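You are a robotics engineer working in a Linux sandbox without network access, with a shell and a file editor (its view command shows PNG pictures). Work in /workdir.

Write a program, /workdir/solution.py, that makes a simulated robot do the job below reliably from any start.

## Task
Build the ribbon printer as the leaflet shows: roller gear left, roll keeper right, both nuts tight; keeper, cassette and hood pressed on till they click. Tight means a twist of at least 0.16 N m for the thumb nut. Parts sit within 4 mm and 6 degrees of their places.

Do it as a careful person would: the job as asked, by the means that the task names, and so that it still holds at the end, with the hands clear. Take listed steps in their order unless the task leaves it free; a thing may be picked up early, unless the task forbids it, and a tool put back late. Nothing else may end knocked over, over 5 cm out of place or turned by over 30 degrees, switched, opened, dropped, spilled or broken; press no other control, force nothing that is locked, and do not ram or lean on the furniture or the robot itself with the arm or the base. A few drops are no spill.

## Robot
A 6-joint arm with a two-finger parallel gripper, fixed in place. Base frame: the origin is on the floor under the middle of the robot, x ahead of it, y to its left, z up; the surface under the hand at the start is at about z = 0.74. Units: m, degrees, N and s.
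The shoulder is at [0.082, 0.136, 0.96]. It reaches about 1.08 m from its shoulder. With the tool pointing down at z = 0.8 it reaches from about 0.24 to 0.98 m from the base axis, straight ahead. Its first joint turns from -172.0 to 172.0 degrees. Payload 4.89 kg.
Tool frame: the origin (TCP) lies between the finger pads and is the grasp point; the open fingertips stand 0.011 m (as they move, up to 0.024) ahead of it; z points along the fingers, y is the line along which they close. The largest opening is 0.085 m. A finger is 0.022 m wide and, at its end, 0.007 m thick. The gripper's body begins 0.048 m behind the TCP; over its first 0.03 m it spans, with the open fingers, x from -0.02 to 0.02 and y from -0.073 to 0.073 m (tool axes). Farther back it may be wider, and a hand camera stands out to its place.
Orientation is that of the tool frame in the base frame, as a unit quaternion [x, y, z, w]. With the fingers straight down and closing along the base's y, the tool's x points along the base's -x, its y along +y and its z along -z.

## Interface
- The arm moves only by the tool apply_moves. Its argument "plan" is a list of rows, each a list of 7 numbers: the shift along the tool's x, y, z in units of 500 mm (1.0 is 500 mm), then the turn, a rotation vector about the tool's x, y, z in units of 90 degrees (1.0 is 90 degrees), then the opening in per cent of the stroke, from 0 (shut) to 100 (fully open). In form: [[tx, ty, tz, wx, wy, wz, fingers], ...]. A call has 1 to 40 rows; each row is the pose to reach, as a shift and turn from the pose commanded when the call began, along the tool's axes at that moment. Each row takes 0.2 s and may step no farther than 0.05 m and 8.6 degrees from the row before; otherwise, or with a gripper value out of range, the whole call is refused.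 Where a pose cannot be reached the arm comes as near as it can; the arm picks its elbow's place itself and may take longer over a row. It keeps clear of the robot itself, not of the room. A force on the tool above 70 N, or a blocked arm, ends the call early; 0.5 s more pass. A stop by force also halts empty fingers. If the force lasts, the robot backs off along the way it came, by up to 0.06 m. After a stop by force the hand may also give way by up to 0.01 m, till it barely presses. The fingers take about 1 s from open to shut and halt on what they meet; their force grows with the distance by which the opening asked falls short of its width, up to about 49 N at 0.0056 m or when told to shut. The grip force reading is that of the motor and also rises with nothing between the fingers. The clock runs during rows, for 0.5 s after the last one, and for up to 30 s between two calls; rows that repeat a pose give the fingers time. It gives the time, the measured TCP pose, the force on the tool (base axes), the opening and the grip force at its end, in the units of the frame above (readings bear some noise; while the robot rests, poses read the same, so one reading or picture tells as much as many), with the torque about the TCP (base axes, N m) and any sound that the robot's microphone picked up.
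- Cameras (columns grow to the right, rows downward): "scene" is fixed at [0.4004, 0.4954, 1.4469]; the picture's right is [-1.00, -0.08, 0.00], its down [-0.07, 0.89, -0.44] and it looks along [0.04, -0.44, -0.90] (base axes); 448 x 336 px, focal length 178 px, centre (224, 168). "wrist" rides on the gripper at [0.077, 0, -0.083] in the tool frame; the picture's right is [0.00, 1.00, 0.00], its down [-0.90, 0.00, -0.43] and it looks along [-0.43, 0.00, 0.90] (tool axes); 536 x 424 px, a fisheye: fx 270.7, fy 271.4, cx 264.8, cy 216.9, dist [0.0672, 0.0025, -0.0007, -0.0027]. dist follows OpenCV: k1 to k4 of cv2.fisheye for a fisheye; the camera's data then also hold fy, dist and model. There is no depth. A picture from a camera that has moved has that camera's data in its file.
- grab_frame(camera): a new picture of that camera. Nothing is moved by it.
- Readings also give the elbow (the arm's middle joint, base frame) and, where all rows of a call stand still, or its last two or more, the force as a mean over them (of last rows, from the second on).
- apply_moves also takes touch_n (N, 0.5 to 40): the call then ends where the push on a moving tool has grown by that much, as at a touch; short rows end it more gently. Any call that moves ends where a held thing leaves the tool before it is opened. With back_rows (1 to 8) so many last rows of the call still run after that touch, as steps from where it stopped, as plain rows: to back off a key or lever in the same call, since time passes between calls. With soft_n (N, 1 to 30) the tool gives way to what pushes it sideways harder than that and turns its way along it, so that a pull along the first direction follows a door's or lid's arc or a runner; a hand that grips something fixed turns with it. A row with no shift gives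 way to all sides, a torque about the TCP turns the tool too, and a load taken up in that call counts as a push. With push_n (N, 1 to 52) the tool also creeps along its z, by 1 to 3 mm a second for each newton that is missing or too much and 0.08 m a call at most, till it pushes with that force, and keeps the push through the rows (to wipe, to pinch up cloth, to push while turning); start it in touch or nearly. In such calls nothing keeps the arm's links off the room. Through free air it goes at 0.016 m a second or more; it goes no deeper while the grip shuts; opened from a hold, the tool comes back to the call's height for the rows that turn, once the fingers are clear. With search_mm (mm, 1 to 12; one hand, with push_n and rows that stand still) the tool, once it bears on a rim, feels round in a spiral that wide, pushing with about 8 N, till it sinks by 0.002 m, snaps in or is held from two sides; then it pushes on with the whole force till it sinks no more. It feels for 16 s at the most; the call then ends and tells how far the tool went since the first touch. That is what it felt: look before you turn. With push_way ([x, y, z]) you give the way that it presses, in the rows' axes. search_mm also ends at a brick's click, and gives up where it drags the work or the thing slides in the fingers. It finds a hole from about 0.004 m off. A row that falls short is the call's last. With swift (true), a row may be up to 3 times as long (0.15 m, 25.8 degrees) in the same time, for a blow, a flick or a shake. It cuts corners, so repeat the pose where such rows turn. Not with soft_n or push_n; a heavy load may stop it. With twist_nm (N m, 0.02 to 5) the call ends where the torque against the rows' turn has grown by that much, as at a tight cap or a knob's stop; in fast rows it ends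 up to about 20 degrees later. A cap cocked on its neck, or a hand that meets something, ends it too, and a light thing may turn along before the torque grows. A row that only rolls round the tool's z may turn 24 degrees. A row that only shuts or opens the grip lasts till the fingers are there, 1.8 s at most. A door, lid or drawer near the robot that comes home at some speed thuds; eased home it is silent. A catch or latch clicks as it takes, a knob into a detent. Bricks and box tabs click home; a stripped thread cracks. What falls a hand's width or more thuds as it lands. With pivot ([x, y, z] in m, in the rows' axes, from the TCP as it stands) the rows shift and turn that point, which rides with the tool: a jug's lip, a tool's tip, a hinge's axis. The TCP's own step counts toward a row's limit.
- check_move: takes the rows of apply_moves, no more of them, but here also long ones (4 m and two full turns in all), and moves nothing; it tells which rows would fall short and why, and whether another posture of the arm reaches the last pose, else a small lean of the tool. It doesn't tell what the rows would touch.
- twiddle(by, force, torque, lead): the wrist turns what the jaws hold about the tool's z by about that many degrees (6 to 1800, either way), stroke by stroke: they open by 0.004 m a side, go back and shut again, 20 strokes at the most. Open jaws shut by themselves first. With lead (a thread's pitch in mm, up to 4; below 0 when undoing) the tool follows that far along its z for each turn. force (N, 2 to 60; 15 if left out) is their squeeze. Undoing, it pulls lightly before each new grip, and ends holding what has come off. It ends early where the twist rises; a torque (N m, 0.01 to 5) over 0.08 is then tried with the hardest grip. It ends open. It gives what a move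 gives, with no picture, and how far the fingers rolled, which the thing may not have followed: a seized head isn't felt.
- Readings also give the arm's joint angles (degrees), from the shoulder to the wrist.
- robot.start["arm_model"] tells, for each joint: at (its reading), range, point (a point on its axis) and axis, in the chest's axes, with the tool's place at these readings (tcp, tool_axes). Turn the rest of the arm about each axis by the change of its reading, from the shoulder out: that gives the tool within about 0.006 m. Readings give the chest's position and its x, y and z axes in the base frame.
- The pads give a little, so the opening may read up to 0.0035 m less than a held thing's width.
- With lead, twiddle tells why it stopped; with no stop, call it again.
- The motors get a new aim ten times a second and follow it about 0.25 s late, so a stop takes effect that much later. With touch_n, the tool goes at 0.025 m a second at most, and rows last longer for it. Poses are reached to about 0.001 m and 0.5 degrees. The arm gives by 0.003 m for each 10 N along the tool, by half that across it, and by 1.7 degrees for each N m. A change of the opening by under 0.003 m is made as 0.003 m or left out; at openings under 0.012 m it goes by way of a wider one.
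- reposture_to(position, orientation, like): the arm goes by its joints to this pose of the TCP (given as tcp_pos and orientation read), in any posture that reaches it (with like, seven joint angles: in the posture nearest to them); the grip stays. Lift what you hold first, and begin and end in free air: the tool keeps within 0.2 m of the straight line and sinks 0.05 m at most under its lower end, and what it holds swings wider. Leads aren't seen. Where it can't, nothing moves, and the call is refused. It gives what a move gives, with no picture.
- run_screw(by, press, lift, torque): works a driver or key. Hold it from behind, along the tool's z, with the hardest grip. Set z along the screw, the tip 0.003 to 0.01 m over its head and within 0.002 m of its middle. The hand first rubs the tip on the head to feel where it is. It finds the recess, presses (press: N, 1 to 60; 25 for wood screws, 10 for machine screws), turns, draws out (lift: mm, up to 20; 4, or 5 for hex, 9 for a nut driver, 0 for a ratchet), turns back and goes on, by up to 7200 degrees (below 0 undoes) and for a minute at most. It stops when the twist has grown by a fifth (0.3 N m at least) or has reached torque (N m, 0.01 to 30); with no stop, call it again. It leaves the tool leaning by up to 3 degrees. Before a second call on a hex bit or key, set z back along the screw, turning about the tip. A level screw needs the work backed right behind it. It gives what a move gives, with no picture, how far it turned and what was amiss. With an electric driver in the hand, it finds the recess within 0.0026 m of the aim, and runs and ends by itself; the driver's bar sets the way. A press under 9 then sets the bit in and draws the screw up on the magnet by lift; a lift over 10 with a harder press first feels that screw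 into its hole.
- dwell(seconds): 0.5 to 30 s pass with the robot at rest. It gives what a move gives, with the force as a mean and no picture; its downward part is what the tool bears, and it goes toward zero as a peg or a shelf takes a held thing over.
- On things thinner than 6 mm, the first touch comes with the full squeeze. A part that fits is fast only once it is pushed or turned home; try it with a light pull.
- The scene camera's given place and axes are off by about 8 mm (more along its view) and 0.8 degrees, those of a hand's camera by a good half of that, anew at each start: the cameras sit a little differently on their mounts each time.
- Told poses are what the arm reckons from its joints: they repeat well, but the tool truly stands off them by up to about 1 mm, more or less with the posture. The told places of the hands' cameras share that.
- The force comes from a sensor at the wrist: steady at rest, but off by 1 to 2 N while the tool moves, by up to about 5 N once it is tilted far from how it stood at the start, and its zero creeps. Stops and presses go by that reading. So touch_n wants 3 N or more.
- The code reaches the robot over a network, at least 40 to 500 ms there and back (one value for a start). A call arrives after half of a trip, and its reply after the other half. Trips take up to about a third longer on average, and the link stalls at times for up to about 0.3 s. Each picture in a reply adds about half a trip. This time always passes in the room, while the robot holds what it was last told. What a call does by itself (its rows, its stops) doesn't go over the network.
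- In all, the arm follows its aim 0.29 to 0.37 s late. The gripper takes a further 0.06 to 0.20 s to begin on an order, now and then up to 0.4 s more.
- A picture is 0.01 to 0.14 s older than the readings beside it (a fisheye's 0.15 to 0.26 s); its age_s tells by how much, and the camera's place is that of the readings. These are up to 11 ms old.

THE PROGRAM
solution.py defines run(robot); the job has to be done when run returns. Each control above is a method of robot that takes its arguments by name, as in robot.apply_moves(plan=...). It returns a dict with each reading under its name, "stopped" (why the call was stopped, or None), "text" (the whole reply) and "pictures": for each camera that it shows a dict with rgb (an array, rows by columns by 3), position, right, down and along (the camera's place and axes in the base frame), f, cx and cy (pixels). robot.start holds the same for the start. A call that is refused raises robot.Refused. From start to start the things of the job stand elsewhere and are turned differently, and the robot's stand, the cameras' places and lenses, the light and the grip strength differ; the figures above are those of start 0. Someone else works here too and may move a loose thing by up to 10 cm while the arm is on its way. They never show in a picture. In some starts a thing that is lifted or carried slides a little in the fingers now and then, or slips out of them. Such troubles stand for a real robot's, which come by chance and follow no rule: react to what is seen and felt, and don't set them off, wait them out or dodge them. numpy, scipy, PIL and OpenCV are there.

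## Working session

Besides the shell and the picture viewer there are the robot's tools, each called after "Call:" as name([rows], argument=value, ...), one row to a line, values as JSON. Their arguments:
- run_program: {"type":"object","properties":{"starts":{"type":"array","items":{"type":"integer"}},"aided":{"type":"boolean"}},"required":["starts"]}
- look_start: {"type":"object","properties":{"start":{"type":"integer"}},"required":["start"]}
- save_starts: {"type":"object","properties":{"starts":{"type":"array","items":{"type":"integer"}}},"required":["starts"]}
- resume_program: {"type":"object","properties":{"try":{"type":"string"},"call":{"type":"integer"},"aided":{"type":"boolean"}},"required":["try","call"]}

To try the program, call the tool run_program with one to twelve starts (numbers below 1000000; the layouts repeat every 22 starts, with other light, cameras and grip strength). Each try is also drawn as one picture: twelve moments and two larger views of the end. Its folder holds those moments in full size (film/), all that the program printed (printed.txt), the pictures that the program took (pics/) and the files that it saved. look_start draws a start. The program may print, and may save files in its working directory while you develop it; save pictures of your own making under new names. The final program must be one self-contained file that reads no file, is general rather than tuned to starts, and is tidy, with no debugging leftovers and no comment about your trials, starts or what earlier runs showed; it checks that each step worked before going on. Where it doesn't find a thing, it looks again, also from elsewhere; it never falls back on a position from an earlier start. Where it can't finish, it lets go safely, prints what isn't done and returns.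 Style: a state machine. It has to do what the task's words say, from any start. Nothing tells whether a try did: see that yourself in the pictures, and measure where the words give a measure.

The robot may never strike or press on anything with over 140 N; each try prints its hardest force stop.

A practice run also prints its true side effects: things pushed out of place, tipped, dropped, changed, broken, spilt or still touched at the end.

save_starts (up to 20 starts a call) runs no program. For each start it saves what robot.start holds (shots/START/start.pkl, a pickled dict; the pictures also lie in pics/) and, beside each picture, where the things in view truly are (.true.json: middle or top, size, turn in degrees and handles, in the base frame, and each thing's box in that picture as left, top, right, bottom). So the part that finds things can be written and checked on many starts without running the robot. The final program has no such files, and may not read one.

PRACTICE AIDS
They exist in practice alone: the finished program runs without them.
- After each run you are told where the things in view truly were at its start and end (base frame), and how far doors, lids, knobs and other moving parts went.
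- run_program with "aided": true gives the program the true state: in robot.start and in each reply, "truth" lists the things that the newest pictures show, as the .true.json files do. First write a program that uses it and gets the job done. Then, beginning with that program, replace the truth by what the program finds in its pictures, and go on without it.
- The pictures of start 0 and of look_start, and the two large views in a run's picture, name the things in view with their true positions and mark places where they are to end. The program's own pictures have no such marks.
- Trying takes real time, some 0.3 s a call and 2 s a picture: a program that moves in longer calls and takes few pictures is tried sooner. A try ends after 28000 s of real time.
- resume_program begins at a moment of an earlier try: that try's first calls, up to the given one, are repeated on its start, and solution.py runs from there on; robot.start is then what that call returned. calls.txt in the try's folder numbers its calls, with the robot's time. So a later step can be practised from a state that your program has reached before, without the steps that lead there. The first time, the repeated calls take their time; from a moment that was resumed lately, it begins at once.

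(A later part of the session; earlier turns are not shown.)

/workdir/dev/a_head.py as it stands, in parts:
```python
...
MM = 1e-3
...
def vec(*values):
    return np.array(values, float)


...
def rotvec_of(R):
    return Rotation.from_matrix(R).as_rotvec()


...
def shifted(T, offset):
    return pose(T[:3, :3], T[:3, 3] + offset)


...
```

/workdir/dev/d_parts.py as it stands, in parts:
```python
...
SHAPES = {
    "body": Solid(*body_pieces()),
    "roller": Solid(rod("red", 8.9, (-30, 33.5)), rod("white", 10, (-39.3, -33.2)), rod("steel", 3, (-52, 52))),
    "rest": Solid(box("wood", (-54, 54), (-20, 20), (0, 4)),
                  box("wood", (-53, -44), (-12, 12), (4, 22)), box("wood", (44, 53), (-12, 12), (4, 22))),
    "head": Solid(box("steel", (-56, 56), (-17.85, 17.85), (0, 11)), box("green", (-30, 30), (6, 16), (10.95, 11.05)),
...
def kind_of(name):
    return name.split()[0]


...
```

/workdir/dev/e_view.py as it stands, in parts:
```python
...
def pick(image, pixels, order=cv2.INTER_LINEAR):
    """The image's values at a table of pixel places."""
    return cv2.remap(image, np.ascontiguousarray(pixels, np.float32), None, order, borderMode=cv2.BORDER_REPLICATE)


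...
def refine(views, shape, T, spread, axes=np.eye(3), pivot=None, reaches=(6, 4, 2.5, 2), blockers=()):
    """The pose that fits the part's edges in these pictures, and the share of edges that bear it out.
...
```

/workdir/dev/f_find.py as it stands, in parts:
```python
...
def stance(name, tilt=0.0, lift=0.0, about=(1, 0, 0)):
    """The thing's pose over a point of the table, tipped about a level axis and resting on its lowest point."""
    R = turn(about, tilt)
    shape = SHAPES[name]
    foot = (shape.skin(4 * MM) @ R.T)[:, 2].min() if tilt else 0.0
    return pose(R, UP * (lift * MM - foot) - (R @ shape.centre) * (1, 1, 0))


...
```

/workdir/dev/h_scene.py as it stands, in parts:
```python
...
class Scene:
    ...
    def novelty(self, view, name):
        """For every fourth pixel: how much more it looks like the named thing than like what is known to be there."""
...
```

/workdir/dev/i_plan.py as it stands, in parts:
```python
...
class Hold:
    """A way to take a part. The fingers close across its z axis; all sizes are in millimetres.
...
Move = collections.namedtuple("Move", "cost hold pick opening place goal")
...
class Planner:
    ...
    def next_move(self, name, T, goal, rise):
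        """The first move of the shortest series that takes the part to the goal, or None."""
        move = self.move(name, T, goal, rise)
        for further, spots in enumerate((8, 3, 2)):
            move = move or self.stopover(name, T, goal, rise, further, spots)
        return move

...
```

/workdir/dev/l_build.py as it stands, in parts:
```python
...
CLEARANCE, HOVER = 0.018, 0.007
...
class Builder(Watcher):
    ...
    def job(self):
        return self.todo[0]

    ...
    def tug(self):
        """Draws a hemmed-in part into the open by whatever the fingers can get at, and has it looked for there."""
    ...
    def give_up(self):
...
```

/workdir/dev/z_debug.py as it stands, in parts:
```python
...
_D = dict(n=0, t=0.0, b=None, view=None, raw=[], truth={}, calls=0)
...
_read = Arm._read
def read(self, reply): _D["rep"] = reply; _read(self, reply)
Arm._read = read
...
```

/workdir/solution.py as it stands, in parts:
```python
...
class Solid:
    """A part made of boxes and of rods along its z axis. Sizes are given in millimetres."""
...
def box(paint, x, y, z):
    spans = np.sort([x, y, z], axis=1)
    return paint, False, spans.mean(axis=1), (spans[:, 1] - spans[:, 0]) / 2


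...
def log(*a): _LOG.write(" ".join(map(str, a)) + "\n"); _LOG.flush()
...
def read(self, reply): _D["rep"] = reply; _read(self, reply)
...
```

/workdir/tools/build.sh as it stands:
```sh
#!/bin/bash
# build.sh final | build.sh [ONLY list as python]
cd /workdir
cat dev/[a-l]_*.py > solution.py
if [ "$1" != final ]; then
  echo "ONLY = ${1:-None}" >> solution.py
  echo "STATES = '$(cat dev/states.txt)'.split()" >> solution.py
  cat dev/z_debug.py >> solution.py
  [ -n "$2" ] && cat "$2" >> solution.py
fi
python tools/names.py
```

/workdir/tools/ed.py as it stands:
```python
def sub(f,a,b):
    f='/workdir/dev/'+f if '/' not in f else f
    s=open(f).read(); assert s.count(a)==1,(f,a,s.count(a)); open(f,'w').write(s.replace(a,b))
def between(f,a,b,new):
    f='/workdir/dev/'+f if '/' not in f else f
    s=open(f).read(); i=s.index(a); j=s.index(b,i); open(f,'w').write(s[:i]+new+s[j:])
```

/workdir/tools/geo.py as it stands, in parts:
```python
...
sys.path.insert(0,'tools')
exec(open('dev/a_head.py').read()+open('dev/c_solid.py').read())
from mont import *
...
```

```bash
cd /workdir; tools/build.sh final; wc solution.py; awk 'length>124{print FILENAME": "FNR": "length}' solution.py; grep -n -i "truth\|open(\|pickle\|debug\|trial\|start [0-9]\|log(" solution.py | head; python -m pyflakes solution.py 2>&1 | head; python -m pycodestyle --max-line-length=125 solution.py 2>&1 | head; cat dev/b_kin.py dev/d_parts.py; cat tools/names.py
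```

```text
  2125  12937 105727 solution.py
solution.py: 1094: 128
solution.py: 1223: 125
solution.py: 1232: 127
479:        logs = np.log(cv2.GaussianBlur(self.rgb, (0, 0), 0.6) + 4)
1094:            total += shown * np.log(0.01 + pick(cv2.GaussianBlur(self.novelty(view, name), (0, 0), size / 3), pixels / 4 - 0.5))
1096:        merit = np.exp((total + 0.3 * math.log(0.01)) / (count + 0.3))
python3.13: No module named pyflakes
python3.13: No module named pycodestyle


# ---------------------------------------------------------------- the arm

class Kinematics:
    """Closed-form model of the arm (three parallel joints and an offset wrist), in its start posture."""

    def __init__(self, start):
        model = start["arm_model"]
        chest = pose(np.array(start["chest axes"]).T, start["chest position"])
        self.used = [i for i, a in enumerate(model["axis"]) if np.linalg.norm(a) > 0.5]
        self.q0 = np.array(model["at"])[self.used]
        self.range = np.array(model["range"])[self.used]
        self.points = apply(chest, model["point"])[self.used]
        self.axes = np.array([unit(chest[:3, :3] @ model["axis"][i]) for i in self.used])
        self.tool0 = chest @ pose(Rotation.from_matrix(np.array(model["tool_axes"]).T).as_matrix(), model["tcp"])
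        self.base = self.points[0]
        side = self.axes[1]
        out = np.cross(side, UP)
        plane = np.array([[(p - self.base) @ out, p[2]] for p in self.points])
        self.shoulder = plane[1]
        self.upper = np.linalg.norm(plane[2] - plane[1])
        self.fore = np.linalg.norm(plane[3] - plane[2])
        self.hand = (self.tool0[:3, 3] - self.points[4]) @ self.tool0[:3, 2]
        wrist = self.tool0[:3, 3] - self.hand * self.tool0[:3, 2]
        self.offset = (wrist - self.base) @ side
        self.link = (wrist - self.points[3]) @ unit(np.cross(self.tool0[:3, 2], side))
        self.zero = self._angles(self.tool0)
        self.sense = np.sign([self.axes[0] @ UP, 1, self.axes[2] @ side, self.axes[3] @ side,
                              self.axes[4] @ np.cross(side, self.tool0[:3, 2]), self.axes[5] @ self.tool0[:3, 2]])

    def _angles(self, T):
        z = T[:3, 2]
        wrist = T[:3, 3] - self.hand * z
        arm = wrist - self.base
        radius = math.hypot(arm[0], arm[1])
        if radius < abs(self.offset) + 0.08:
            return None
        pan = bearing(arm) - math.degrees(math.asin(self.offset / radius))
        out, side = heading(pan), heading(pan + 90)
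        link = unit(np.cross(z, side))
        joint = wrist - self.link * link
        d = vec((joint - self.base) @ out, joint[2]) - self.shoulder
        bend = (d @ d - self.upper ** 2 - self.fore ** 2) / (2 * self.upper * self.fore)
        if abs(bend) >= 1:
            return None
        elbow = math.acos(bend)
        lift = math.atan2(d[0], d[1]) - math.atan2(self.fore * math.sin(elbow), self.upper + self.fore * bend)
        pitch = math.atan2(link @ out, link[2]) - lift - elbow
        roll = math.atan2(np.cross(link, T[:3, 0]) @ z, link @ T[:3, 0])
        return vec(pan, *np.degrees([lift, elbow, pitch]), angle_between(side, z), math.degrees(roll))

    def joints(self, T):
        """Joint angles that give this tool pose, or None."""
        angles = self._angles(T)
        if angles is None:
            return None
        middle = self.range.mean(axis=1)
        return middle + wrap(self.q0 + self.sense * (angles - self.zero) - middle)

    def margin(self, T):
        """Degrees left to the nearest joint limit or singular posture (below 0: out of reach)."""
        q = self.joints(T)
        if q is None:
            return -90.0
        limits = min((q - self.range[:, 0]).min(), (self.range[:, 1] - q).min())
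        return min(limits, abs(wrap(q[4], 180)) - 15, q[2] - 8)

    def links(self, q):
        """The tool pose and a point on each joint's axis at these joint angles."""
        T, points = np.eye(4), []
        for axis, point, change in zip(self.axes, self.points, q - self.q0):
            points.append(apply(T, point))
            R = turn(axis, change)
            T = T @ pose(R, point - R @ point)
        return T @ self.tool0, np.array(points)


# ---------------------------------------------------------------- the kit

def body_pieces():
    pieces = [box("shell", (-60, 60), (-105, 105), (2, 8)),
              box("shell", (-60, 60), (99, 105), (2, 45)),
              box("shell", (-60, 60), (-105, -99), (2, 33.7))]
    for s in (-1, 1):
        x = (42 * s, 54 * s)
        pieces += [box("shell", (54 * s, 60 * s), (-105, 105), (2, 45)),
                   box("dark", x, (-98.7, -72.5), (8, 45)), box("dark", x, (-72.5, -65.2), (8, 28.2)),
                   box("dark", x, (-65.2, -56), (8, 45)),
                   box("dark", x, (32.3, 42.5), (8, 57.8)), box("dark", x, (42.5, 53.9), (8, 39)),
                   box("dark", x, (53.9, 64.1), (8, 57.8)),
                   rod("steel", 2.8, (45, 67.5), STUD[0] * s, STUD[1]),
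                   rod("dark", 2.8, (8, 50), 53.55 * s, 2.65), rod("dark", 2.8, (8, 50), 53.55 * s, 98.75),
                   box("dark", (28.6 * s, 33 * s), (-45.8, -5.8), (8, 15)),
                   box("dark", (-33, 33), (-25.8 + 16.8 * s, -25.8 + 20 * s), (8, 15))]
    return pieces


STUD = (46.9, -88.0)
SHAPES = {
    "body": Solid(*body_pieces()),
    "roller": Solid(rod("red", 8.9, (-30, 33.5)), rod("white", 10, (-39.3, -33.2)), rod("steel", 3, (-52, 52))),
    "rest": Solid(box("wood", (-54, 54), (-20, 20), (0, 4)),
                  box("wood", (-53, -44), (-12, 12), (4, 22)), box("wood", (44, 53), (-12, 12), (4, 22))),
    "head": Solid(box("steel", (-56, 56), (-17.85, 17.85), (0, 11)), box("green", (-30, 30), (6, 16), (10.95, 11.05)),
                  *[spot("hole", 3.2, z, x, -7.8) for x in (-47, 47) for z in (0, 11)]),
    "nut": Solid(rod("brass", 11.5, (4, 15)), rod("brass", 7, (0, 4)), spot("hole", 2.8, 15), spot("hole", 2.8, 0)),
    "cassette": Solid(box("blue", (-27.5, 27.5), (-15.75, 15.75), (0, 32)),
                      *[spot("hub", 8, 32, x) for x in (-14, 14)],
                      *[spot("white", 2.9, 32, x, proud=0.1) for x in (-14, 14)]),
    "block": Solid(box("wood", (-45, 45), (-45, 45), (0, 28)), spot("hole", 5.75, 28)),
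    "spindle": Solid(rod("dark", 4.9, (0, 24)), rod("dark", 29, (24, 27)), rod("dark", 12, (27, 75)),
                     rod("dark", 4.9, (75, 104))),
    "roll": Solid(rod("paper", 27, (0, 49.6)), spot("hole", 12.7, 49.6), spot("hole", 12.7, 0)),
    "keeper": Solid(rod("teal", 29, (0, 3)), rod("teal", 11, (3, 14)), spot("hole", 5.25, 14), spot("hole", 5.25, 0)),
    "reel": Solid(rod("dark", 4.9, (0, 104)), rod("dark", 29, (24, 27)), rod("paper", 27, (27, 76.6)),
                  rod("teal", 29, (77, 80)), rod("teal", 11, (80, 91))),
    "hood": Solid(box("none", (-60, 60), (-54.5, 54.5), (0, 34.8)), box("glass", (-59.4, 59.4), (-53.9, 53.9), (34.8, 35)),
                  box("dark", (-22, 22), (-6.9, 6.9), (35, 49))),
    "leaflet": Solid(box("white", (-210, 210), (0, 328), (-0.1, 0))),
}
HALF_TURN_ALIKE = ("cassette", "hood")


def kind_of(name):
    return name.split()[0]


def shape_of(name):
    return SHAPES[kind_of(name)]


def is_round(name):
    return shape_of(name).round.all()


def fingertip(opening):
    """How far the fingertips stand ahead of the TCP at this opening."""
    return float(np.interp(opening / MM, (0, 12, 25, 40, 60, 85), (24.1, 24.4, 24.2, 22.7, 18.9, 11.2))) * MM


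@functools.lru_cache(maxsize=None)
def hand_shape(opening_mm):
    """The gripper with its camera, in the tool frame."""
    h, t = opening_mm / 2, fingertip(opening_mm * MM) / MM
    pieces = [box("hand", (-20, 20), (-30, 30), (-100, -48)), rod("hand", 37.5, (-205, -95)),
              box("hand", (-55, -35), (-15, 15), (-122, -80)), box("camera", (68, 100), (-13, 13), (-112, -82))]
    for s in (-1, 1):
        pieces += [box("pad", (-11, 11), (s * h, s * (h + 7.5)), (t - 37.5, t)),
                   box("hand", (-8, 8), (s * (h + 7), s * (h + 13)), (t - 38, t - 8)),
                   box("hand", (-14, 14), (s * h, s * (h + 30)), (t - 55, t - 38)),
                   box("hand", (-20, 20), (s * h, s * min(73, h + 45)), (t - 75, t - 50)),
                   box("hand", (-20, 20), (s * 20, s * 68), (-95, t - 70))]
    return Solid(*pieces)
import ast,builtins,symtable,sys,re
src=open('/workdir/solution.py').read(); top=symtable.symtable(src,'s','exec'); G={s.get_name() for s in top.get_symbols() if s.is_assigned() or s.is_imported() or s.is_namespace()}|set(dir(builtins))
used=set()
def walk(t):
    for s in t.get_symbols():
        if s.is_referenced() and (s.is_global() or t is top):
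            used.add(s.get_name())
            if s.get_name() not in G: print('undefined',s.get_name(),'in',t.get_name())
    for c in t.get_children(): walk(c)
walk(top); print('unused',[g for g in G-used-set(dir(builtins)) if g!='run' and not g.startswith('_')]) if G-used-set(dir(builtins))-{'run'} else 0
tree=ast.parse(src); defs={n.name for n in ast.walk(tree) if isinstance(n,ast.FunctionDef)}|{n.attr for n in ast.walk(tree) if isinstance(n,ast.Attribute) and isinstance(n.ctx,ast.Store)}|{t.id for c in ast.walk(tree) if isinstance(c,ast.ClassDef) for a in c.body if isinstance(a,ast.Assign) for t in ast.walk(a.targets[0]) if isinstance(t,ast.Name)}
for n in ast.walk(tree):
    if isinstance(n,ast.Attribute) and isinstance(n.value,ast.Name) and n.value.id in('self','arm','scene','job','hold','view') and n.attr not in defs: print('attr?',n.value.id,n.attr,n.lineno)
```

```bash
cd /workdir; awk 'length>120{print FILENAME":"FNR": "$0}' dev/[a-l]_*.py; head -5 solution.py; cat dev/c_solid.py | head -70
```

```text
dev/d_parts.py:42:     "hood": Solid(box("none", (-60, 60), (-54.5, 54.5), (0, 34.8)), box("glass", (-59.4, 59.4), (-53.9, 53.9), (34.8, 35)),
dev/e_view.py:56:         return self.centre + self.focal * points[..., :2] * (angle * np.polyval(self.bend, angle ** 2) / radius)[..., None]
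dev/f_find.py:160:     fits = [refine(views, SHAPES["leaflet"], T, (10, 8, 0, 0, 0, 2), axes, T[:3, 3], (8, 5, 3), blockers) for T in guesses]
dev/g_arm.py:50:             rows = [[*(D[:3, 3] / 0.5).tolist(), *(np.degrees(rotvec_of(D[:3, :3])) / 90).tolist(), grip] for D in steps]
dev/h_scene.py:123:             total += shown * np.log(0.01 + pick(cv2.GaussianBlur(self.novelty(view, name), (0, 0), size / 3), pixels / 4 - 0.5))
dev/i_plan.py:43:     "keeper": [Hold("fit", 22, 9.5, 9, (4.3,)), Hold("turn", 58, 1.5, 9, (1, 12.5), (72, 90, 108, 120, 128, 140, 160, 180))],
dev/i_plan.py:52:     "cassette": [stance("cassette"), stance("cassette", 90), stance("cassette", 90, about=(0, 1, 0)), stance("cassette", 180)],
dev/i_plan.py:196:                         return Move(cost, Hold("tug", width / MM, 0, 0), tool, opening, shifted(tool, way), shifted(T, way))
dev/k_watch.py:234:         spread, reaches = ((3, 1, 4, 1.5, 8, 1.5), (14, 9, 5, 3)) if wide else ((0.7, 1, 1.5, 0.7, 1, 0.7), (4, 3, 2, 2))
dev/k_watch.py:259:         slid = [shifted(self.first_grasp, slide * MM * vec(*way)) for way in ways for slide in (-6, -3, 3, 6, 9, 12, 15)]
dev/l_build.py:150:             return self.meet_nut if kind_of(job.part) == "nut" else self.tick_off if job.push_fit is None else self.press_on
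dev/l_build.py:151:         self.move = self.planner.next_move(job.part, T, self.seat, job.entry + CLEARANCE) or self.planner.tug(job.part, T)
import collections
import functools
import itertools
import math



# ---------------------------------------------------------------- shapes

class Solid:
    """A part made of boxes and of rods along its z axis. Sizes are given in millimetres."""

    def __init__(self, *pieces):
        self.pieces = list(pieces)
        self.paints = np.array([p[0] for p in pieces] + ["none"])
        self.round = np.array([p[1] for p in pieces])
        self.middle = np.array([p[2] for p in pieces]) * MM
        self.half = np.array([p[3] for p in pieces]) * MM
        self.low = (self.middle - self.half).min(axis=0)
        self.high = (self.middle + self.half).max(axis=0)
        self.centre = (self.low + self.high) / 2
        self.corners = np.array(list(itertools.product(*zip(self.low, self.high))))
        self.radius = np.linalg.norm(self.high - self.centre)

    def distance(self, points):
        """Signed distance of points (in the part's frame) from the part."""
        d = np.abs(points[:, None, :] - self.middle)
        gap = d - self.half
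        gap[:, self.round, 0] = np.hypot(d[:, self.round, 0], d[:, self.round, 1]) - self.half[self.round, 0]
        gap[:, self.round, 1] = -1.0
        return (np.linalg.norm(np.maximum(gap, 0), axis=2) + np.minimum(gap.max(axis=2), 0)).min(axis=1)

    def cast(self, eye, rays):
        """For each ray from the eye: how far it runs, the piece it meets (-1 for none) and the face."""
        o = (eye - self.middle)[None]
        d = np.where(np.abs(rays) < 1e-9, 1e-9, rays)[:, None, :]
        a, b = (-self.half - o) / d, (self.half - o) / d
        near, far = np.minimum(a, b), np.maximum(a, b)
        if self.round.any():
            o2, d2 = o[:, self.round, :2], d[:, :, :2]
            qa, qb = (d2 ** 2).sum(2), (o2 * d2).sum(2)
            root = qb ** 2 - qa * ((o2 ** 2).sum(2) - self.half[self.round, 0] ** 2)
            width = np.where(root > 0, np.sqrt(np.abs(root)), -1.0)
            near[:, self.round, :2] = ((-qb - width) / qa)[..., None]
            far[:, self.round, :2] = ((-qb + width) / qa)[..., None]
        enter = near.max(axis=2)
        enter[(enter > far.min(axis=2)) | (enter < 0)] = np.inf
        piece, rows = enter.argmin(axis=1), np.arange(len(rays))
        length = enter[rows, piece]
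        return length, np.where(np.isfinite(length), piece, -1), near[rows, piece].argmax(axis=1)

    def outline(self, eye, step):
        """Points, with their tangents, on all the edges that could show from the eye."""
        points, tangents = [], []

        def line(a, b):
            length = np.linalg.norm(b - a)
            n = int(length / step)
            if n >= 2:
                points.append(a + (b - a) * ((np.arange(n - 1) + 1.0) / n)[:, None])
                tangents.append(np.tile((b - a) / length, (n - 1, 1)))

        for is_round, middle, half in zip(self.round, self.middle, self.half):
            e = eye - middle
            ends = [np.sign(e[2])] if half[2] < 0.2 * MM else [-1, 1]
            if is_round:
                n = max(10, int(2 * math.pi * half[0] / step))
                angle = (np.arange(n) + 0.5) * 2 * math.pi / n
                out = np.column_stack([np.cos(angle), np.sin(angle), np.zeros(n)])
                for end in ends:
                    shown = (out @ e > half[0]) | (end * e[2] > half[2])
                    points.append(middle + out[shown] * half[0] + UP * end * half[2])
                    tangents.append(np.cross(UP, out[shown]))
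                if math.hypot(e[0], e[1]) > half[0]:
                    spread = math.degrees(math.acos(half[0] / math.hypot(e[0], e[1])))
```

```bash
cd /workdir; python - <<'E'
exec(open('/workdir/tools/ed.py').read())
sub('dev/a_head.py','import collections\n','''"""Builds the ribbon printer of the leaflet, guided by the hand camera and by touch.

The parts are found by matching their shapes and paints in the hand camera's pictures. Builder is the state machine:

    survey > calibrate > feel_table > take_stock > plan
    plan > reach > take > carry > align > insert > (press | regrip_nut > tighten) > verify > tick_off > plan
    plan > finish, once no step of the leaflet is left

A part that can't be fitted in one grasp is put down on the way (set_down), a hemmed-in one is drawn out first (tug).
A check that fails leads to recover, which takes the step up again, and too many of them lead to give_up.
"""
import collections
''')
sub('dev/d_parts.py','''    "hood": Solid(box("none", (-60, 60), (-54.5, 54.5), (0, 34.8)), box("glass", (-59.4, 59.4), (-53.9, 53.9), (34.8, 35)),
                  box("dark", (-22, 22), (-6.9, 6.9), (35, 49))),''','''    "hood": Solid(box("none", (-60, 60), (-54.5, 54.5), (0, 34.8)),
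                  box("glass", (-59.4, 59.4), (-53.9, 53.9), (34.8, 35)),
                  box("dark", (-22, 22), (-6.9, 6.9), (35, 49))),''')
sub('dev/e_view.py','''        return self.centre + self.focal * points[..., :2] * (angle * np.polyval(self.bend, angle ** 2) / radius)[..., None]
''','''        bent = angle * np.polyval(self.bend, angle ** 2)
        return self.centre + self.focal * points[..., :2] * (bent / radius)[..., None]
''')
sub('dev/f_find.py','''    fits = [refine(views, SHAPES["leaflet"], T, (10, 8, 0, 0, 0, 2), axes, T[:3, 3], (8, 5, 3), blockers) for T in guesses]
''','''    fits = [refine(views, SHAPES["leaflet"], T, (10, 8, 0, 0, 0, 2), axes, T[:3, 3], (8, 5, 3), blockers)
            for T in guesses]
''')
sub('dev/g_arm.py','''            rows = [[*(D[:3, 3] / 0.5).tolist(), *(np.degrees(rotvec_of(D[:3, :3])) / 90).tolist(), grip] for D in steps]
''','''            rows = [np.r_[D[:3, 3] / 0.5, np.degrees(rotvec_of(D[:3, :3])) / 90, grip].tolist() for D in steps]
''')
sub('dev/h_scene.py','''            total += shown * np.log(0.01 + pick(cv2.GaussianBlur(self.novelty(view, name), (0, 0), size / 3), pixels / 4 - 0.5))
''','''            new = cv2.GaussianBlur(self.novelty(view, name), (0, 0), size / 3)
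            total += shown * np.log(0.01 + pick(new, pixels / 4 - 0.5))
''')
sub('dev/i_plan.py','''(4.3,)), Hold("turn", 58,''','''(4.3,)),
               Hold("turn", 58,''')
sub('dev/i_plan.py','''about=(0, 1, 0)), stance("cassette", 180)],''','''about=(0, 1, 0)),
                 stance("cassette", 180)],''')
sub('dev/i_plan.py','''                        return Move(cost, Hold("tug", width / MM, 0, 0), tool, opening, shifted(tool, way), shifted(T, way))
''','''                        hold = Hold("tug", width / MM, 0, 0)
                        return Move(cost, hold, tool, opening, shifted(tool, way), shifted(T, way))
''')
sub('dev/k_watch.py','''        spread, reaches = ((3, 1, 4, 1.5, 8, 1.5), (14, 9, 5, 3)) if wide else ((0.7, 1, 1.5, 0.7, 1, 0.7), (4, 3, 2, 2))
''','''        spread = (3, 1, 4, 1.5, 8, 1.5) if wide else (0.7, 1, 1.5, 0.7, 1, 0.7)
        reaches = (14, 9, 5, 3) if wide else (4, 3, 2, 2)
''')
sub('dev/k_watch.py','''        slid = [shifted(self.first_grasp, slide * MM * vec(*way)) for way in ways for slide in (-6, -3, 3, 6, 9, 12, 15)]
''','''        slid = [shifted(self.first_grasp, slide * MM * vec(*way))
                for way in ways for slide in (-6, -3, 3, 6, 9, 12, 15)]
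''')
sub('dev/l_build.py','''            return self.meet_nut if kind_of(job.part) == "nut" else self.tick_off if job.push_fit is None else self.press_on
        self.move = self.planner.next_move(job.part, T, self.seat, job.entry + CLEARANCE) or self.planner.tug(job.part, T)
''','''            if kind_of(job.part) == "nut":
                return self.meet_nut
            return self.tick_off if job.push_fit is None else self.press_on
        self.move = (self.planner.next_move(job.part, T, self.seat, job.entry + CLEARANCE)
                     or self.planner.tug(job.part, T))
''')
E
tools/build.sh final; awk 'length>120' solution.py; grep -n "corners\|\.force\b" solution.py; python -c "import solution"; cp -r dev old/dev_028; cp solution.py old/final_028.py
```

```text
196:        self.corners = np.array(list(itertools.product(*zip(self.low, self.high))))
286:        sight = self.corners - eye
891:        self.force = np.array(reply["ft_force"])
1203:    The pads bear at the given height on that axis and reach past it by the depth. Their corners keep within the
```

```bash
cd /workdir; python - <<'E'
exec(open('/workdir/tools/ed.py').read())
sub('dev/g_arm.py','''        self.force = np.array(reply["ft_force"])
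''','')
sub('dev/z_debug.py','''def read(self, reply): _D["rep"] = reply; _read(self, reply)''','''def read(self, reply): _D["rep"] = reply; self.force = np.array(reply["ft_force"]); _read(self, reply)''')
E
tools/build.sh final; python -c "import solution"; rm -rf old/dev_028; cp -r dev old/dev_028; cp solution.py old/final_028.py; tail -5 solution.py
```

```text
        return None


def run(robot):
    Builder(robot).run()
```

Call:
run_program(starts=[1000,1001,1002,1003,1004,1005,1006,1007,1008,1009,1010])

```text
start 1000: the program ran to its end; ended at 785 s after 194 calls; force stops 0; side effects: none; picture: runs/028_start1000/film.png
truly, at the start (base frame, m): printer body middle [0.655, 0.451, 0.774], turned -12.0 degrees; roll spindle middle [0.525, 0.378, 0.792], turned 178.0 degrees; blank label roll middle [0.341, 0.52, 0.764], turned 150.0 degrees; platen roller middle [0.437, 0.286, 0.759], turned -1.0 degrees; print head middle [0.599, 0.273, 0.745], turned 20.0 degrees; roll keeper middle [0.378, 0.355, 0.747], turned -88.0 degrees; ribbon cassette middle [0.883, 0.198, 0.756], turned 40.0 degrees; roll hood middle [0.896, 0.43, 0.764], turned -2.0 degrees; thumb nut middle [0.776, 0.364, 0.747], turned -134.0 degrees; spindle block middle [0.47, 0.51, 0.754], turned 0.0 degrees; roller rest middle [0.437, 0.287, 0.751], turned -1.0 degrees; leaflet middle [0.632, 0.711, 0.873], turned 0.0 degrees
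truly, at the end (base frame, m): printer body middle [0.654, 0.451, 0.774], turned -13.0 degrees; roll spindle middle [0.664, 0.498, 0.784], turned 77.0 degrees; blank label roll middle [0.664, 0.499, 0.783], turned 77.0 degrees; platen roller middle [0.638, 0.384, 0.771], turned -12.0 degrees; print head middle [0.636, 0.373, 0.79], turned -12.0 degrees; roll keeper middle [0.696, 0.491, 0.784], turned -103.0 degrees; ribbon cassette middle [0.649, 0.426, 0.764], turned 167.0 degrees; roll hood middle [0.665, 0.5, 0.81], turned -13.0 degrees; thumb nut middle [0.589, 0.375, 0.803], turned -158.0 degrees; thumb nut middle [0.681, 0.355, 0.803], turned 22.0 degrees; spindle block middle [0.47, 0.51, 0.754], turned 0.0 degrees; leaflet middle [0.632, 0.711, 0.873], turned 0.0 degrees; roller rest middle [0.437, 0.286, 0.751], turned -1.0 degrees; rubber band carton middle [0.96, 0.632, 0.753], turned -3.0 degrees; staple carton middle [0.91, 0.7, 0.755], turned -6.0 degrees; ribbon carton middle [0.915, 0.78, 0.785], turned 3.0 degrees
The printer is built.

start 1001: the program ran to its end; ended at 987 s after 263 calls; force stops 0; side effects: none; picture: runs/028_start1001/film.png
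truly, at the start (base frame, m): printer body middle [0.386, 0.7, 0.774], turned 7.0 degrees; roll spindle middle [0.07, 0.471, 0.792], turned -172.0 degrees; blank label roll middle [0.109, 0.841, 0.764], turned -57.0 degrees; platen roller middle [0.297, 0.493, 0.759], turned 14.0 degrees; print head middle [0.426, 0.482, 0.745], turned 30.0 degrees; roll keeper middle [0.055, 0.724, 0.747], turned 152.0 degrees; ribbon cassette middle [0.542, 0.509, 0.756], turned -124.0 degrees; roll hood middle [0.623, 0.704, 0.764], turned -77.0 degrees; thumb nut middle [0.647, 0.572, 0.747], turned -13.0 degrees; roller rest middle [0.297, 0.493, 0.751], turned 14.0 degrees
truly, at the end (base frame, m): printer body middle [0.386, 0.7, 0.774], turned 7.0 degrees; roll spindle middle [0.38, 0.748, 0.784], turned 97.0 degrees; blank label roll middle [0.38, 0.748, 0.783], turned -83.0 degrees; platen roller middle [0.395, 0.631, 0.771], turned 7.0 degrees; print head middle [0.396, 0.62, 0.79], turned 8.0 degrees; roll keeper middle [0.412, 0.752, 0.784], turned 97.0 degrees; ribbon cassette middle [0.389, 0.674, 0.764], turned 7.0 degrees; roll hood middle [0.38, 0.75, 0.81], turned -173.0 degrees; thumb nut middle [0.351, 0.606, 0.803], turned -76.0 degrees; thumb nut middle [0.444, 0.618, 0.803], turned -136.0 degrees; leaflet middle [0.38, 0.924, 0.873], turned 0.0 degrees; spindle block middle [0.22, 0.71, 0.754], turned 0.0 degrees; roller rest middle [0.297, 0.494, 0.751], turned 14.0 degrees; staple carton middle [0.66, 0.9, 0.755], turned -6.0 degrees; rubber band carton middle [0.71, 0.832, 0.753], turned -3.0 degrees; ribbon carton middle [0.665, 0.98, 0.785], turned 3.0 degrees
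Mishap: the arm was stopped on its way (stopped in row 9: the held thing left the tool; the commanded pose is now the measured one).
Mishap: the arm was stopped on its way (stopped in row 8: the held thing left the tool; the commanded pose is now the measured one).
The printer is built.

start 1002: the program ran to its end; ended at 858 s after 218 calls; force stops 0; side effects: none; picture: runs/028_start1002/film.png
truly, at the start (base frame, m): printer body middle [0.601, 0.588, 0.774], turned 4.0 degrees; roll spindle middle [0.362, 0.783, 0.792], turned -94.0 degrees; blank label roll middle [0.361, 0.665, 0.764], turned 65.0 degrees; platen roller middle [0.456, 0.474, 0.759], turned 12.0 degrees; print head middle [0.856, 0.555, 0.745], turned 170.0 degrees; roll keeper middle [0.235, 0.569, 0.747], turned 18.0 degrees; ribbon cassette middle [0.754, 0.548, 0.756], turned 93.0 degrees; roll hood middle [0.788, 0.694, 0.764], turned 96.0 degrees; thumb nut middle [0.775, 0.373, 0.747], turned -90.0 degrees; thumb nut middle [0.874, 0.396, 0.747], turned -116.0 degrees; roller rest middle [0.456, 0.475, 0.751], turned 12.0 degrees
truly, at the end (base frame, m): printer body middle [0.6, 0.588, 0.774], turned 4.0 degrees; roll spindle middle [0.596, 0.636, 0.784], turned -86.0 degrees; blank label roll middle [0.596, 0.636, 0.783], turned 94.0 degrees; platen roller middle [0.605, 0.52, 0.771], turned 4.0 degrees; print head middle [0.605, 0.508, 0.79], turned 4.0 degrees; roll keeper middle [0.628, 0.638, 0.784], turned -86.0 degrees; ribbon cassette middle [0.602, 0.562, 0.764], turned -177.0 degrees; roll hood middle [0.597, 0.639, 0.81], turned -176.0 degrees; thumb nut middle [0.559, 0.497, 0.803], turned -94.0 degrees; thumb nut middle [0.653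, 0.504, 0.803], turned -112.0 degrees; spindle block middle [0.47, 0.71, 0.754], turned 0.0 degrees; roller rest middle [0.456, 0.475, 0.751], turned 12.0 degrees; leaflet middle [0.63, 0.902, 0.873], turned 0.0 degrees
Mishap: the arm was stopped on its way (stopped in row 5: the held thing left the tool; the commanded pose is now the measured one).
The printer is built.

start 1003: the program ran to its end; ended at 799 s after 196 calls; force stops 0; side effects: none; picture: runs/028_start1003/film.png
truly, at the start (base frame, m): printer body middle [0.646, 0.561, 0.774], turned -99.0 degrees; roll spindle middle [0.523, 0.602, 0.779], turned 115.0 degrees; blank label roll middle [0.302, 0.602, 0.764], turned 125.0 degrees; platen roller middle [0.417, 0.402, 0.759], turned 22.0 degrees; print head middle [0.68, 0.383, 0.745], turned -94.0 degrees; roll keeper middle [0.284, 0.442, 0.747], turned 77.0 degrees; ribbon cassette middle [0.838, 0.476, 0.756], turned 81.0 degrees; roll hood middle [0.863, 0.601, 0.764], turned 176.0 degrees; thumb nut middle [0.79, 0.251, 0.747], turned -52.0 degrees; thumb nut middle [0.832, 0.309, 0.747], turned 156.0 degrees; roller rest middle [0.417, 0.402, 0.751], turned 22.0 degrees; spindle block middle [0.426, 0.563, 0.754], turned 12.0 degrees
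truly, at the end (base frame, m): printer body middle [0.645, 0.561, 0.774], turned -99.0 degrees; roll spindle middle [0.693, 0.555, 0.784], turned 171.0 degrees; blank label roll middle [0.693, 0.555, 0.783], turned 171.0 degrees; platen roller middle [0.577, 0.572, 0.771], turned -99.0 degrees; print head middle [0.566, 0.574, 0.79], turned -99.0 degrees; roll keeper middle [0.688, 0.523, 0.784], turned 171.0 degrees; ribbon cassette middle [0.62, 0.565, 0.764], turned 81.0 degrees; roll hood middle [0.695, 0.553, 0.81], turned -99.0 degrees; thumb nut middle [0.551, 0.528, 0.803], turned -37.0 degrees; thumb nut middle [0.566, 0.621, 0.803], turned 164.0 degrees; leaflet middle [0.517, 0.798, 0.873], turned 6.0 degrees; spindle block middle [0.426, 0.563, 0.754], turned 12.0 degrees; roller rest middle [0.417, 0.403, 0.751], turned 22.0 degrees; rubber band carton middle [0.91, 0.732, 0.753], turned -3.0 degrees; staple carton middle [0.86, 0.8, 0.755], turned -6.0 degrees; ribbon carton middle [0.865, 0.88, 0.785], turned 3.0 degrees
The printer is built.

start 1004: the program ran to its end; ended at 249 s after 21 calls; force stops 0; side effects: none; picture: runs/028_start1004/film.png
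truly, at the start (base frame, m): printer body middle [0.319, -0.683, 0.774], turned 45.0 degrees; roll spindle middle [0.622, -0.483, 0.792], turned -2.0 degrees; blank label roll middle [0.665, -0.601, 0.764], turned 91.0 degrees; platen roller middle [0.399, -0.507, 0.759], turned -130.0 degrees; print head middle [0.222, -0.869, 0.745], turned -42.0 degrees; roll keeper middle [0.45, -0.566, 0.747], turned 52.0 degrees; ribbon cassette middle [0.217, -0.534, 0.756], turned -120.0 degrees; roll hood middle [0.135, -0.95, 0.764], turned -109.0 degrees; thumb nut middle [0.121, -0.722, 0.747], turned -26.0 degrees; thumb nut middle [-0.006, -0.702, 0.747], turned 53.0 degrees
truly, at the end (base frame, m): printer body middle [0.319, -0.683, 0.774], turned 45.0 degrees; roll spindle middle [0.622, -0.483, 0.792], turned -2.0 degrees; blank label roll middle [0.665, -0.601, 0.764], turned 91.0 degrees; platen roller middle [0.399, -0.507, 0.759], turned -130.0 degrees; print head middle [0.222, -0.869, 0.745], turned -42.0 degrees; roll keeper middle [0.45, -0.566, 0.747], turned 52.0 degrees; ribbon cassette middle [0.217, -0.534, 0.756], turned -120.0 degrees; roll hood middle [0.135, -0.95, 0.764], turned -109.0 degrees; thumb nut middle [0.121, -0.722, 0.747], turned -26.0 degrees; thumb nut middle [-0.006, -0.702, 0.747], turned 53.0 degrees
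Mishap: the printer body wasn't seen.
Mishap: the printer body wasn't seen.
Mishap: the printer body wasn't seen.
Mishap: the printer body wasn't seen.
Mishap: the printer body wasn't seen.
Mishap: the printer body wasn't seen.
Mishap: the printer body wasn't seen.
Mishap: the printer body wasn't seen.
Mishap: the printer body wasn't seen.
Mishap: the printer body wasn't seen.
Not done: spindle on block, roller on body, head on body, nut 1 on body, nut 2 on body, cassette on body, roll on spindle, keeper on spindle, reel on body, hood on body

start 1005: the program ran to its end; ended at 1066 s after 285 calls; force stops 0; side effects: none; picture: runs/028_start1005/film.png
truly, at the start (base frame, m): printer body middle [0.557, 0.508, 0.774], turned 5.0 degrees; roll spindle middle [0.284, 0.715, 0.792], turned 41.0 degrees; blank label roll middle [0.33, 0.584, 0.764], turned -96.0 degrees; platen roller middle [0.408, 0.39, 0.759], turned 12.0 degrees; print head middle [0.59, 0.303, 0.745], turned -55.0 degrees; roll keeper middle [0.308, 0.491, 0.747], turned -142.0 degrees; ribbon cassette middle [0.89, 0.626, 0.756], turned 84.0 degrees; roll hood middle [0.714, 0.421, 0.764], turned 88.0 degrees; thumb nut middle [0.694, 0.527, 0.747], turned 97.0 degrees; thumb nut middle [0.842, 0.393, 0.747], turned 89.0 degrees; roller rest middle [0.408, 0.39, 0.751], turned 12.0 degrees
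truly, at the end (base frame, m): printer body middle [0.556, 0.507, 0.774], turned 6.0 degrees; roll spindle middle [0.551, 0.555, 0.784], turned -84.0 degrees; blank label roll middle [0.551, 0.556, 0.783], turned -84.0 degrees; platen roller middle [0.563, 0.439, 0.771], turned 6.0 degrees; print head middle [0.565, 0.428, 0.79], turned 6.0 degrees; roll keeper middle [0.583, 0.559, 0.784], turned 96.0 degrees; ribbon cassette middle [0.559, 0.482, 0.764], turned -175.0 degrees; roll hood middle [0.551, 0.558, 0.81], turned 6.0 degrees; thumb nut middle [0.519, 0.415, 0.803], turned 86.0 degrees; thumb nut middle [0.612, 0.425, 0.803], turned 69.0 degrees; spindle block middle [0.42, 0.61, 0.754], turned 0.0 degrees; roller rest middle [0.408, 0.391, 0.751], turned 12.0 degrees; leaflet middle [0.565, 0.804, 0.873], turned 3.0 degrees
Mishap: the arm was stopped on its way (stopped in row 5: the held thing left the tool; the commanded pose is now the measured one).
Mishap: the arm was stopped on its way (stopped in row 4: the held thing left the tool; the commanded pose is now the measured one).
Mishap: the arm was stopped on its way (stopped in row 7: the held thing left the tool; the commanded pose is now the measured one).
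The printer is built.

start 1006: the program ran to its end; ended at 931 s after 253 calls; force stops 0; side effects: none; picture: runs/028_start1006/film.png
truly, at the start (base frame, m): printer body middle [0.546, 0.592, 0.774], turned 25.0 degrees; roll spindle middle [0.293, 0.724, 0.76], turned 180.0 degrees; blank label roll middle [0.231, 0.801, 0.764], turned -41.0 degrees; platen roller middle [0.36, 0.454, 0.759], turned 0.0 degrees; print head middle [0.46, 0.391, 0.745], turned 0.0 degrees; roll keeper middle [0.212, 0.673, 0.747], turned 83.0 degrees; ribbon cassette middle [0.748, 0.565, 0.756], turned 12.0 degrees; roll hood middle [0.727, 0.684, 0.764], turned 172.0 degrees; thumb nut middle [0.675, 0.478, 0.747], turned -85.0 degrees; thumb nut middle [0.706, 0.334, 0.747], turned -5.0 degrees; roller rest middle [0.36, 0.455, 0.751], turned 0.0 degrees; spindle block middle [0.352, 0.59, 0.754], turned 30.0 degrees
truly, at the end (base frame, m): printer body middle [0.546, 0.592, 0.774], turned 25.0 degrees; roll spindle middle [0.525, 0.636, 0.784], turned 115.0 degrees; blank label roll middle [0.526, 0.636, 0.783], turned -65.0 degrees; platen roller middle [0.575, 0.529, 0.771], turned 25.0 degrees; print head middle [0.58, 0.519, 0.79], turned 25.0 degrees; roll keeper middle [0.554, 0.649, 0.784], turned 115.0 degrees; ribbon cassette middle [0.557, 0.568, 0.764], turned 25.0 degrees; roll hood middle [0.524, 0.638, 0.81], turned -155.0 degrees; thumb nut middle [0.626, 0.532, 0.803], turned -59.0 degrees; thumb nut middle [0.54, 0.492, 0.803], turned -1.0 degrees; spindle block middle [0.351, 0.59, 0.754], turned 30.0 degrees; leaflet middle [0.53, 0.873, 0.873], turned 0.0 degrees; roller rest middle [0.36, 0.455, 0.751], turned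 0.0 degrees; rubber band carton middle [0.86, 0.782, 0.753], turned -3.0 degrees; staple carton middle [0.81, 0.85, 0.755], turned -6.0 degrees
Mishap: the arm was stopped on its way (stopped in row 12: the held thing left the tool; the commanded pose is now the measured one).
The printer is built.

start 1007: the program ran to its end; ended at 817 s after 226 calls; force stops 0; side effects: none; picture: runs/028_start1007/film.png
truly, at the start (base frame, m): printer body middle [0.571, 0.567, 0.774], turned -1.0 degrees; roll spindle middle [0.429, 0.437, 0.792], turned -25.0 degrees; blank label roll middle [0.303, 0.74, 0.764], turned -67.0 degrees; platen roller middle [0.421, 0.515, 0.759], turned 4.0 degrees; print head middle [0.562, 0.407, 0.745], turned -20.0 degrees; roll keeper middle [0.285, 0.527, 0.747], turned 141.0 degrees; ribbon cassette middle [0.759, 0.477, 0.756], turned -50.0 degrees; roll hood middle [0.755, 0.634, 0.764], turned 7.0 degrees; thumb nut middle [0.676, 0.472, 0.747], turned -102.0 degrees; thumb nut middle [0.835, 0.355, 0.747], turned -119.0 degrees; roller rest middle [0.421, 0.516, 0.751], turned 4.0 degrees
truly, at the end (base frame, m): printer body middle [0.571, 0.567, 0.774], turned -1.0 degrees; roll spindle middle [0.573, 0.616, 0.784], turned -91.0 degrees; blank label roll middle [0.572, 0.615, 0.783], turned -91.0 degrees; platen roller middle [0.569, 0.499, 0.771], turned -1.0 degrees; print head middle [0.57, 0.487, 0.79], turned -1.0 degrees; roll keeper middle [0.605, 0.615, 0.784], turned 89.0 degrees; ribbon cassette middle [0.571, 0.541, 0.764], turned -2.0 degrees; roll hood middle [0.572, 0.618, 0.81], turned -1.0 degrees; thumb nut middle [0.523, 0.48, 0.803], turned -10.0 degrees; thumb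 nut middle [0.617, 0.479, 0.803], turned -144.0 degrees; spindle block middle [0.42, 0.61, 0.754], turned 0.0 degrees; roller rest middle [0.421, 0.516, 0.751], turned 4.0 degrees; leaflet middle [0.58, 0.823, 0.873], turned 0.0 degrees; staple carton middle [0.86, 0.8, 0.755], turned -6.0 degrees; rubber band carton middle [0.91, 0.732, 0.753], turned -3.0 degrees
Mishap: the arm was stopped on its way (stopped in row 9: the held thing left the tool; the commanded pose is now the measured one).
The printer is built.

start 1008: the program ran to its end; ended at 848 s after 215 calls; force stops 0; side effects: none; picture: runs/028_start1008/film.png
truly, at the start (base frame, m): printer body middle [0.65, 0.254, 0.774], turned -157.0 degrees; roll spindle middle [0.447, 0.489, 0.796], turned 9.0 degrees; blank label roll middle [0.338, 0.606, 0.764], turned 157.0 degrees; platen roller middle [0.452, 0.3, 0.759], turned 20.0 degrees; print head middle [0.579, 0.464, 0.745], turned 135.0 degrees; roll keeper middle [0.31, 0.426, 0.747], turned -92.0 degrees; ribbon cassette middle [0.927, 0.427, 0.756], turned 36.0 degrees; roll hood middle [0.8, 0.488, 0.764], turned -155.0 degrees; thumb nut middle [0.827, 0.336, 0.747], turned 56.0 degrees; thumb nut middle [0.836, 0.144, 0.747], turned -176.0 degrees; roller rest middle [0.452, 0.3, 0.751], turned 20.0 degrees; spindle block middle [0.447, 0.489, 0.754], turned 9.0 degrees
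truly, at the end (base frame, m): printer body middle [0.65, 0.254, 0.774], turned -157.0 degrees; roll spindle middle [0.67, 0.21, 0.784], turned -67.0 degrees; blank label roll middle [0.669, 0.21, 0.783], turned 113.0 degrees; platen roller middle [0.624, 0.317, 0.771], turned -157.0 degrees; print head middle [0.619, 0.328, 0.79], turned -157.0 degrees; roll keeper middle [0.64, 0.197, 0.784], turned -67.0 degrees; ribbon cassette middle [0.64, 0.278, 0.764], turned -158.0 degrees; roll hood middle [0.67, 0.208, 0.81], turned -157.0 degrees; thumb nut middle [0.66, 0.354, 0.803], turned 61.0 degrees; thumb nut middle [0.573, 0.317, 0.803], turned -167.0 degrees; roller rest middle [0.452, 0.301, 0.751], turned 20.0 degrees; spindle block middle [0.447, 0.489, 0.754], turned 9.0 degrees
The printer is built.

start 1009: the program ran to its end; ended at 896 s after 208 calls; force stops 0; side effects: none; picture: runs/028_start1009/film.png
truly, at the start (base frame, m): printer body middle [0.647, -0.148, 0.774], turned -101.0 degrees; roll spindle middle [0.445, -0.074, 0.792], turned 71.0 degrees; blank label roll middle [0.855, 0.142, 0.764], turned -94.0 degrees; platen roller middle [0.645, 0.044, 0.759], turned -112.0 degrees; print head middle [0.472, -0.452, 0.745], turned 92.0 degrees; roll keeper middle [0.624, 0.201, 0.747], turned 48.0 degrees; ribbon cassette middle [0.773, -0.467, 0.756], turned -92.0 degrees; roll hood middle [0.691, -0.319, 0.764], turned -19.0 degrees; thumb nut middle [0.462, -0.252, 0.747], turned 139.0 degrees; thumb nut middle [0.564, -0.4, 0.747], turned -109.0 degrees; receipt wad middle [0.572, -0.59, 0.746], turned -92.0 degrees
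truly, at the end (base frame, m): printer body middle [0.647, -0.148, 0.774], turned -101.0 degrees; roll spindle middle [0.693, -0.157, 0.784], turned -11.0 degrees; blank label roll middle [0.693, -0.158, 0.783], turned 169.0 degrees; platen roller middle [0.579, -0.135, 0.771], turned -101.0 degrees; print head middle [0.567, -0.132, 0.79], turned -101.0 degrees; roll keeper middle [0.687, -0.189, 0.784], turned -11.0 degrees; ribbon cassette middle [0.621, -0.143, 0.764], turned -101.0 degrees; roll hood middle [0.696, -0.158, 0.81], turned -101.0 degrees; thumb nut middle [0.551, -0.177, 0.803], turned 131.0 degrees; thumb nut middle [0.569, -0.085, 0.803], turned -111.0 degrees; roller rest middle [0.647, 0.043, 0.751], turned -112.0 degrees; spindle block middle [0.76, 0.03, 0.754], turned -90.0 degrees; leaflet middle [0.933, -0.119, 0.873], turned -92.0 degrees; rubber band carton middle [0.882, -0.46, 0.753], turned -93.0 degrees; staple carton middle [0.95, -0.41, 0.755], turned -96.0 degrees
The printer is built.

start 1010: the program ran to its end; ended at 773 s after 206 calls; force stops 0; side effects: none; picture: runs/028_start1010/film.png
truly, at the start (base frame, m): printer body middle [0.519, 0.6, 0.774], turned 2.0 degrees; roll spindle middle [0.537, 0.371, 0.792], turned -170.0 degrees; blank label roll middle [0.233, 0.673, 0.764], turned -122.0 degrees; platen roller middle [0.311, 0.53, 0.759], turned -9.0 degrees; print head middle [0.656, 0.526, 0.745], turned 1.0 degrees; roll keeper middle [0.208, 0.538, 0.747], turned -1.0 degrees; ribbon cassette middle [0.672, 0.675, 0.756], turned 135.0 degrees; roll hood middle [0.827, 0.369, 0.764], turned -99.0 degrees; thumb nut middle [0.607, 0.397, 0.747], turned -154.0 degrees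; thumb nut middle [0.821, 0.61, 0.747], turned -17.0 degrees; roller rest middle [0.312, 0.53, 0.751], turned -9.0 degrees; spindle block middle [0.37, 0.66, 0.754], turned 0.0 degrees
truly, at the end (base frame, m): printer body middle [0.519, 0.6, 0.774], turned 2.0 degrees; roll spindle middle [0.518, 0.648, 0.784], turned -88.0 degrees; blank label roll middle [0.518, 0.648, 0.783], turned -88.0 degrees; platen roller middle [0.521, 0.531, 0.771], turned 1.0 degrees; print head middle [0.521, 0.519, 0.79], turned 2.0 degrees; roll keeper middle [0.55, 0.649, 0.784], turned -88.0 degrees; ribbon cassette middle [0.52, 0.574, 0.764], turned -179.0 degrees; roll hood middle [0.517, 0.65, 0.81], turned -178.0 degrees; thumb nut middle [0.568, 0.513, 0.803], turned -179.0 degrees; thumb nut middle [0.474, 0.51, 0.803], turned -9.0 degrees; spindle block middle [0.37, 0.66, 0.754], turned 0.0 degrees; leaflet middle [0.541, 0.836, 0.873], turned 2.0 degrees; roller rest middle [0.312, 0.53, 0.751], turned -9.0 degrees; staple carton middle [0.81, 0.85, 0.755], turned -6.0 degrees; rubber band carton middle [0.86, 0.782, 0.753], turned -3.0 degrees
The printer is built.
```

```bash
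cd /workdir; ls runs/028_start1004/pics | head -30; cat runs/028_start1004/calls.txt | cut -c1-200 | head -12; python - <<'E'
import cv2,glob,numpy as np
f=sorted(glob.glob('/workdir/runs/028_start1004/pics/*wrist*.png'))
s=sorted(glob.glob('/workdir/runs/028_start1004/pics/*scene*.png'))
ims=[cv2.imread(x) for x in f[:4]]+[cv2.resize(cv2.imread(x),(536,424)) for x in s[:1]]
while len(ims)<6: ims.append(np.zeros_like(ims[0]))
cv2.imwrite('/workdir/out/a.png',np.vstack([np.hstack(ims[:3]),np.hstack(ims[3:6])]))
E
```

```text
000_scene.json
000_scene.png
000_wrist.json
000_wrist.png
002_wrist.json
002_wrist.png
005_wrist.json
005_wrist.png
008_wrist.json
008_wrist.png
011_wrist.json
011_wrist.png
014_wrist.json
014_wrist.png
017_wrist.json
017_wrist.png
020_wrist.json
020_wrist.png
023_wrist.json
023_wrist.png
026_wrist.json
026_wrist.png
029_wrist.json
029_wrist.png
1 1.7 s apply_moves
2 2.1 s grab_frame
3 28.6 s apply_moves
4 29.0 s grab_frame
5 49.0 s apply_moves
6 49.4 s grab_frame
7 76.5 s apply_moves
8 76.9 s grab_frame
9 104.3 s apply_moves
10 104.7 s grab_frame
11 127.3 s apply_moves
12 127.7 s grab_frame
```

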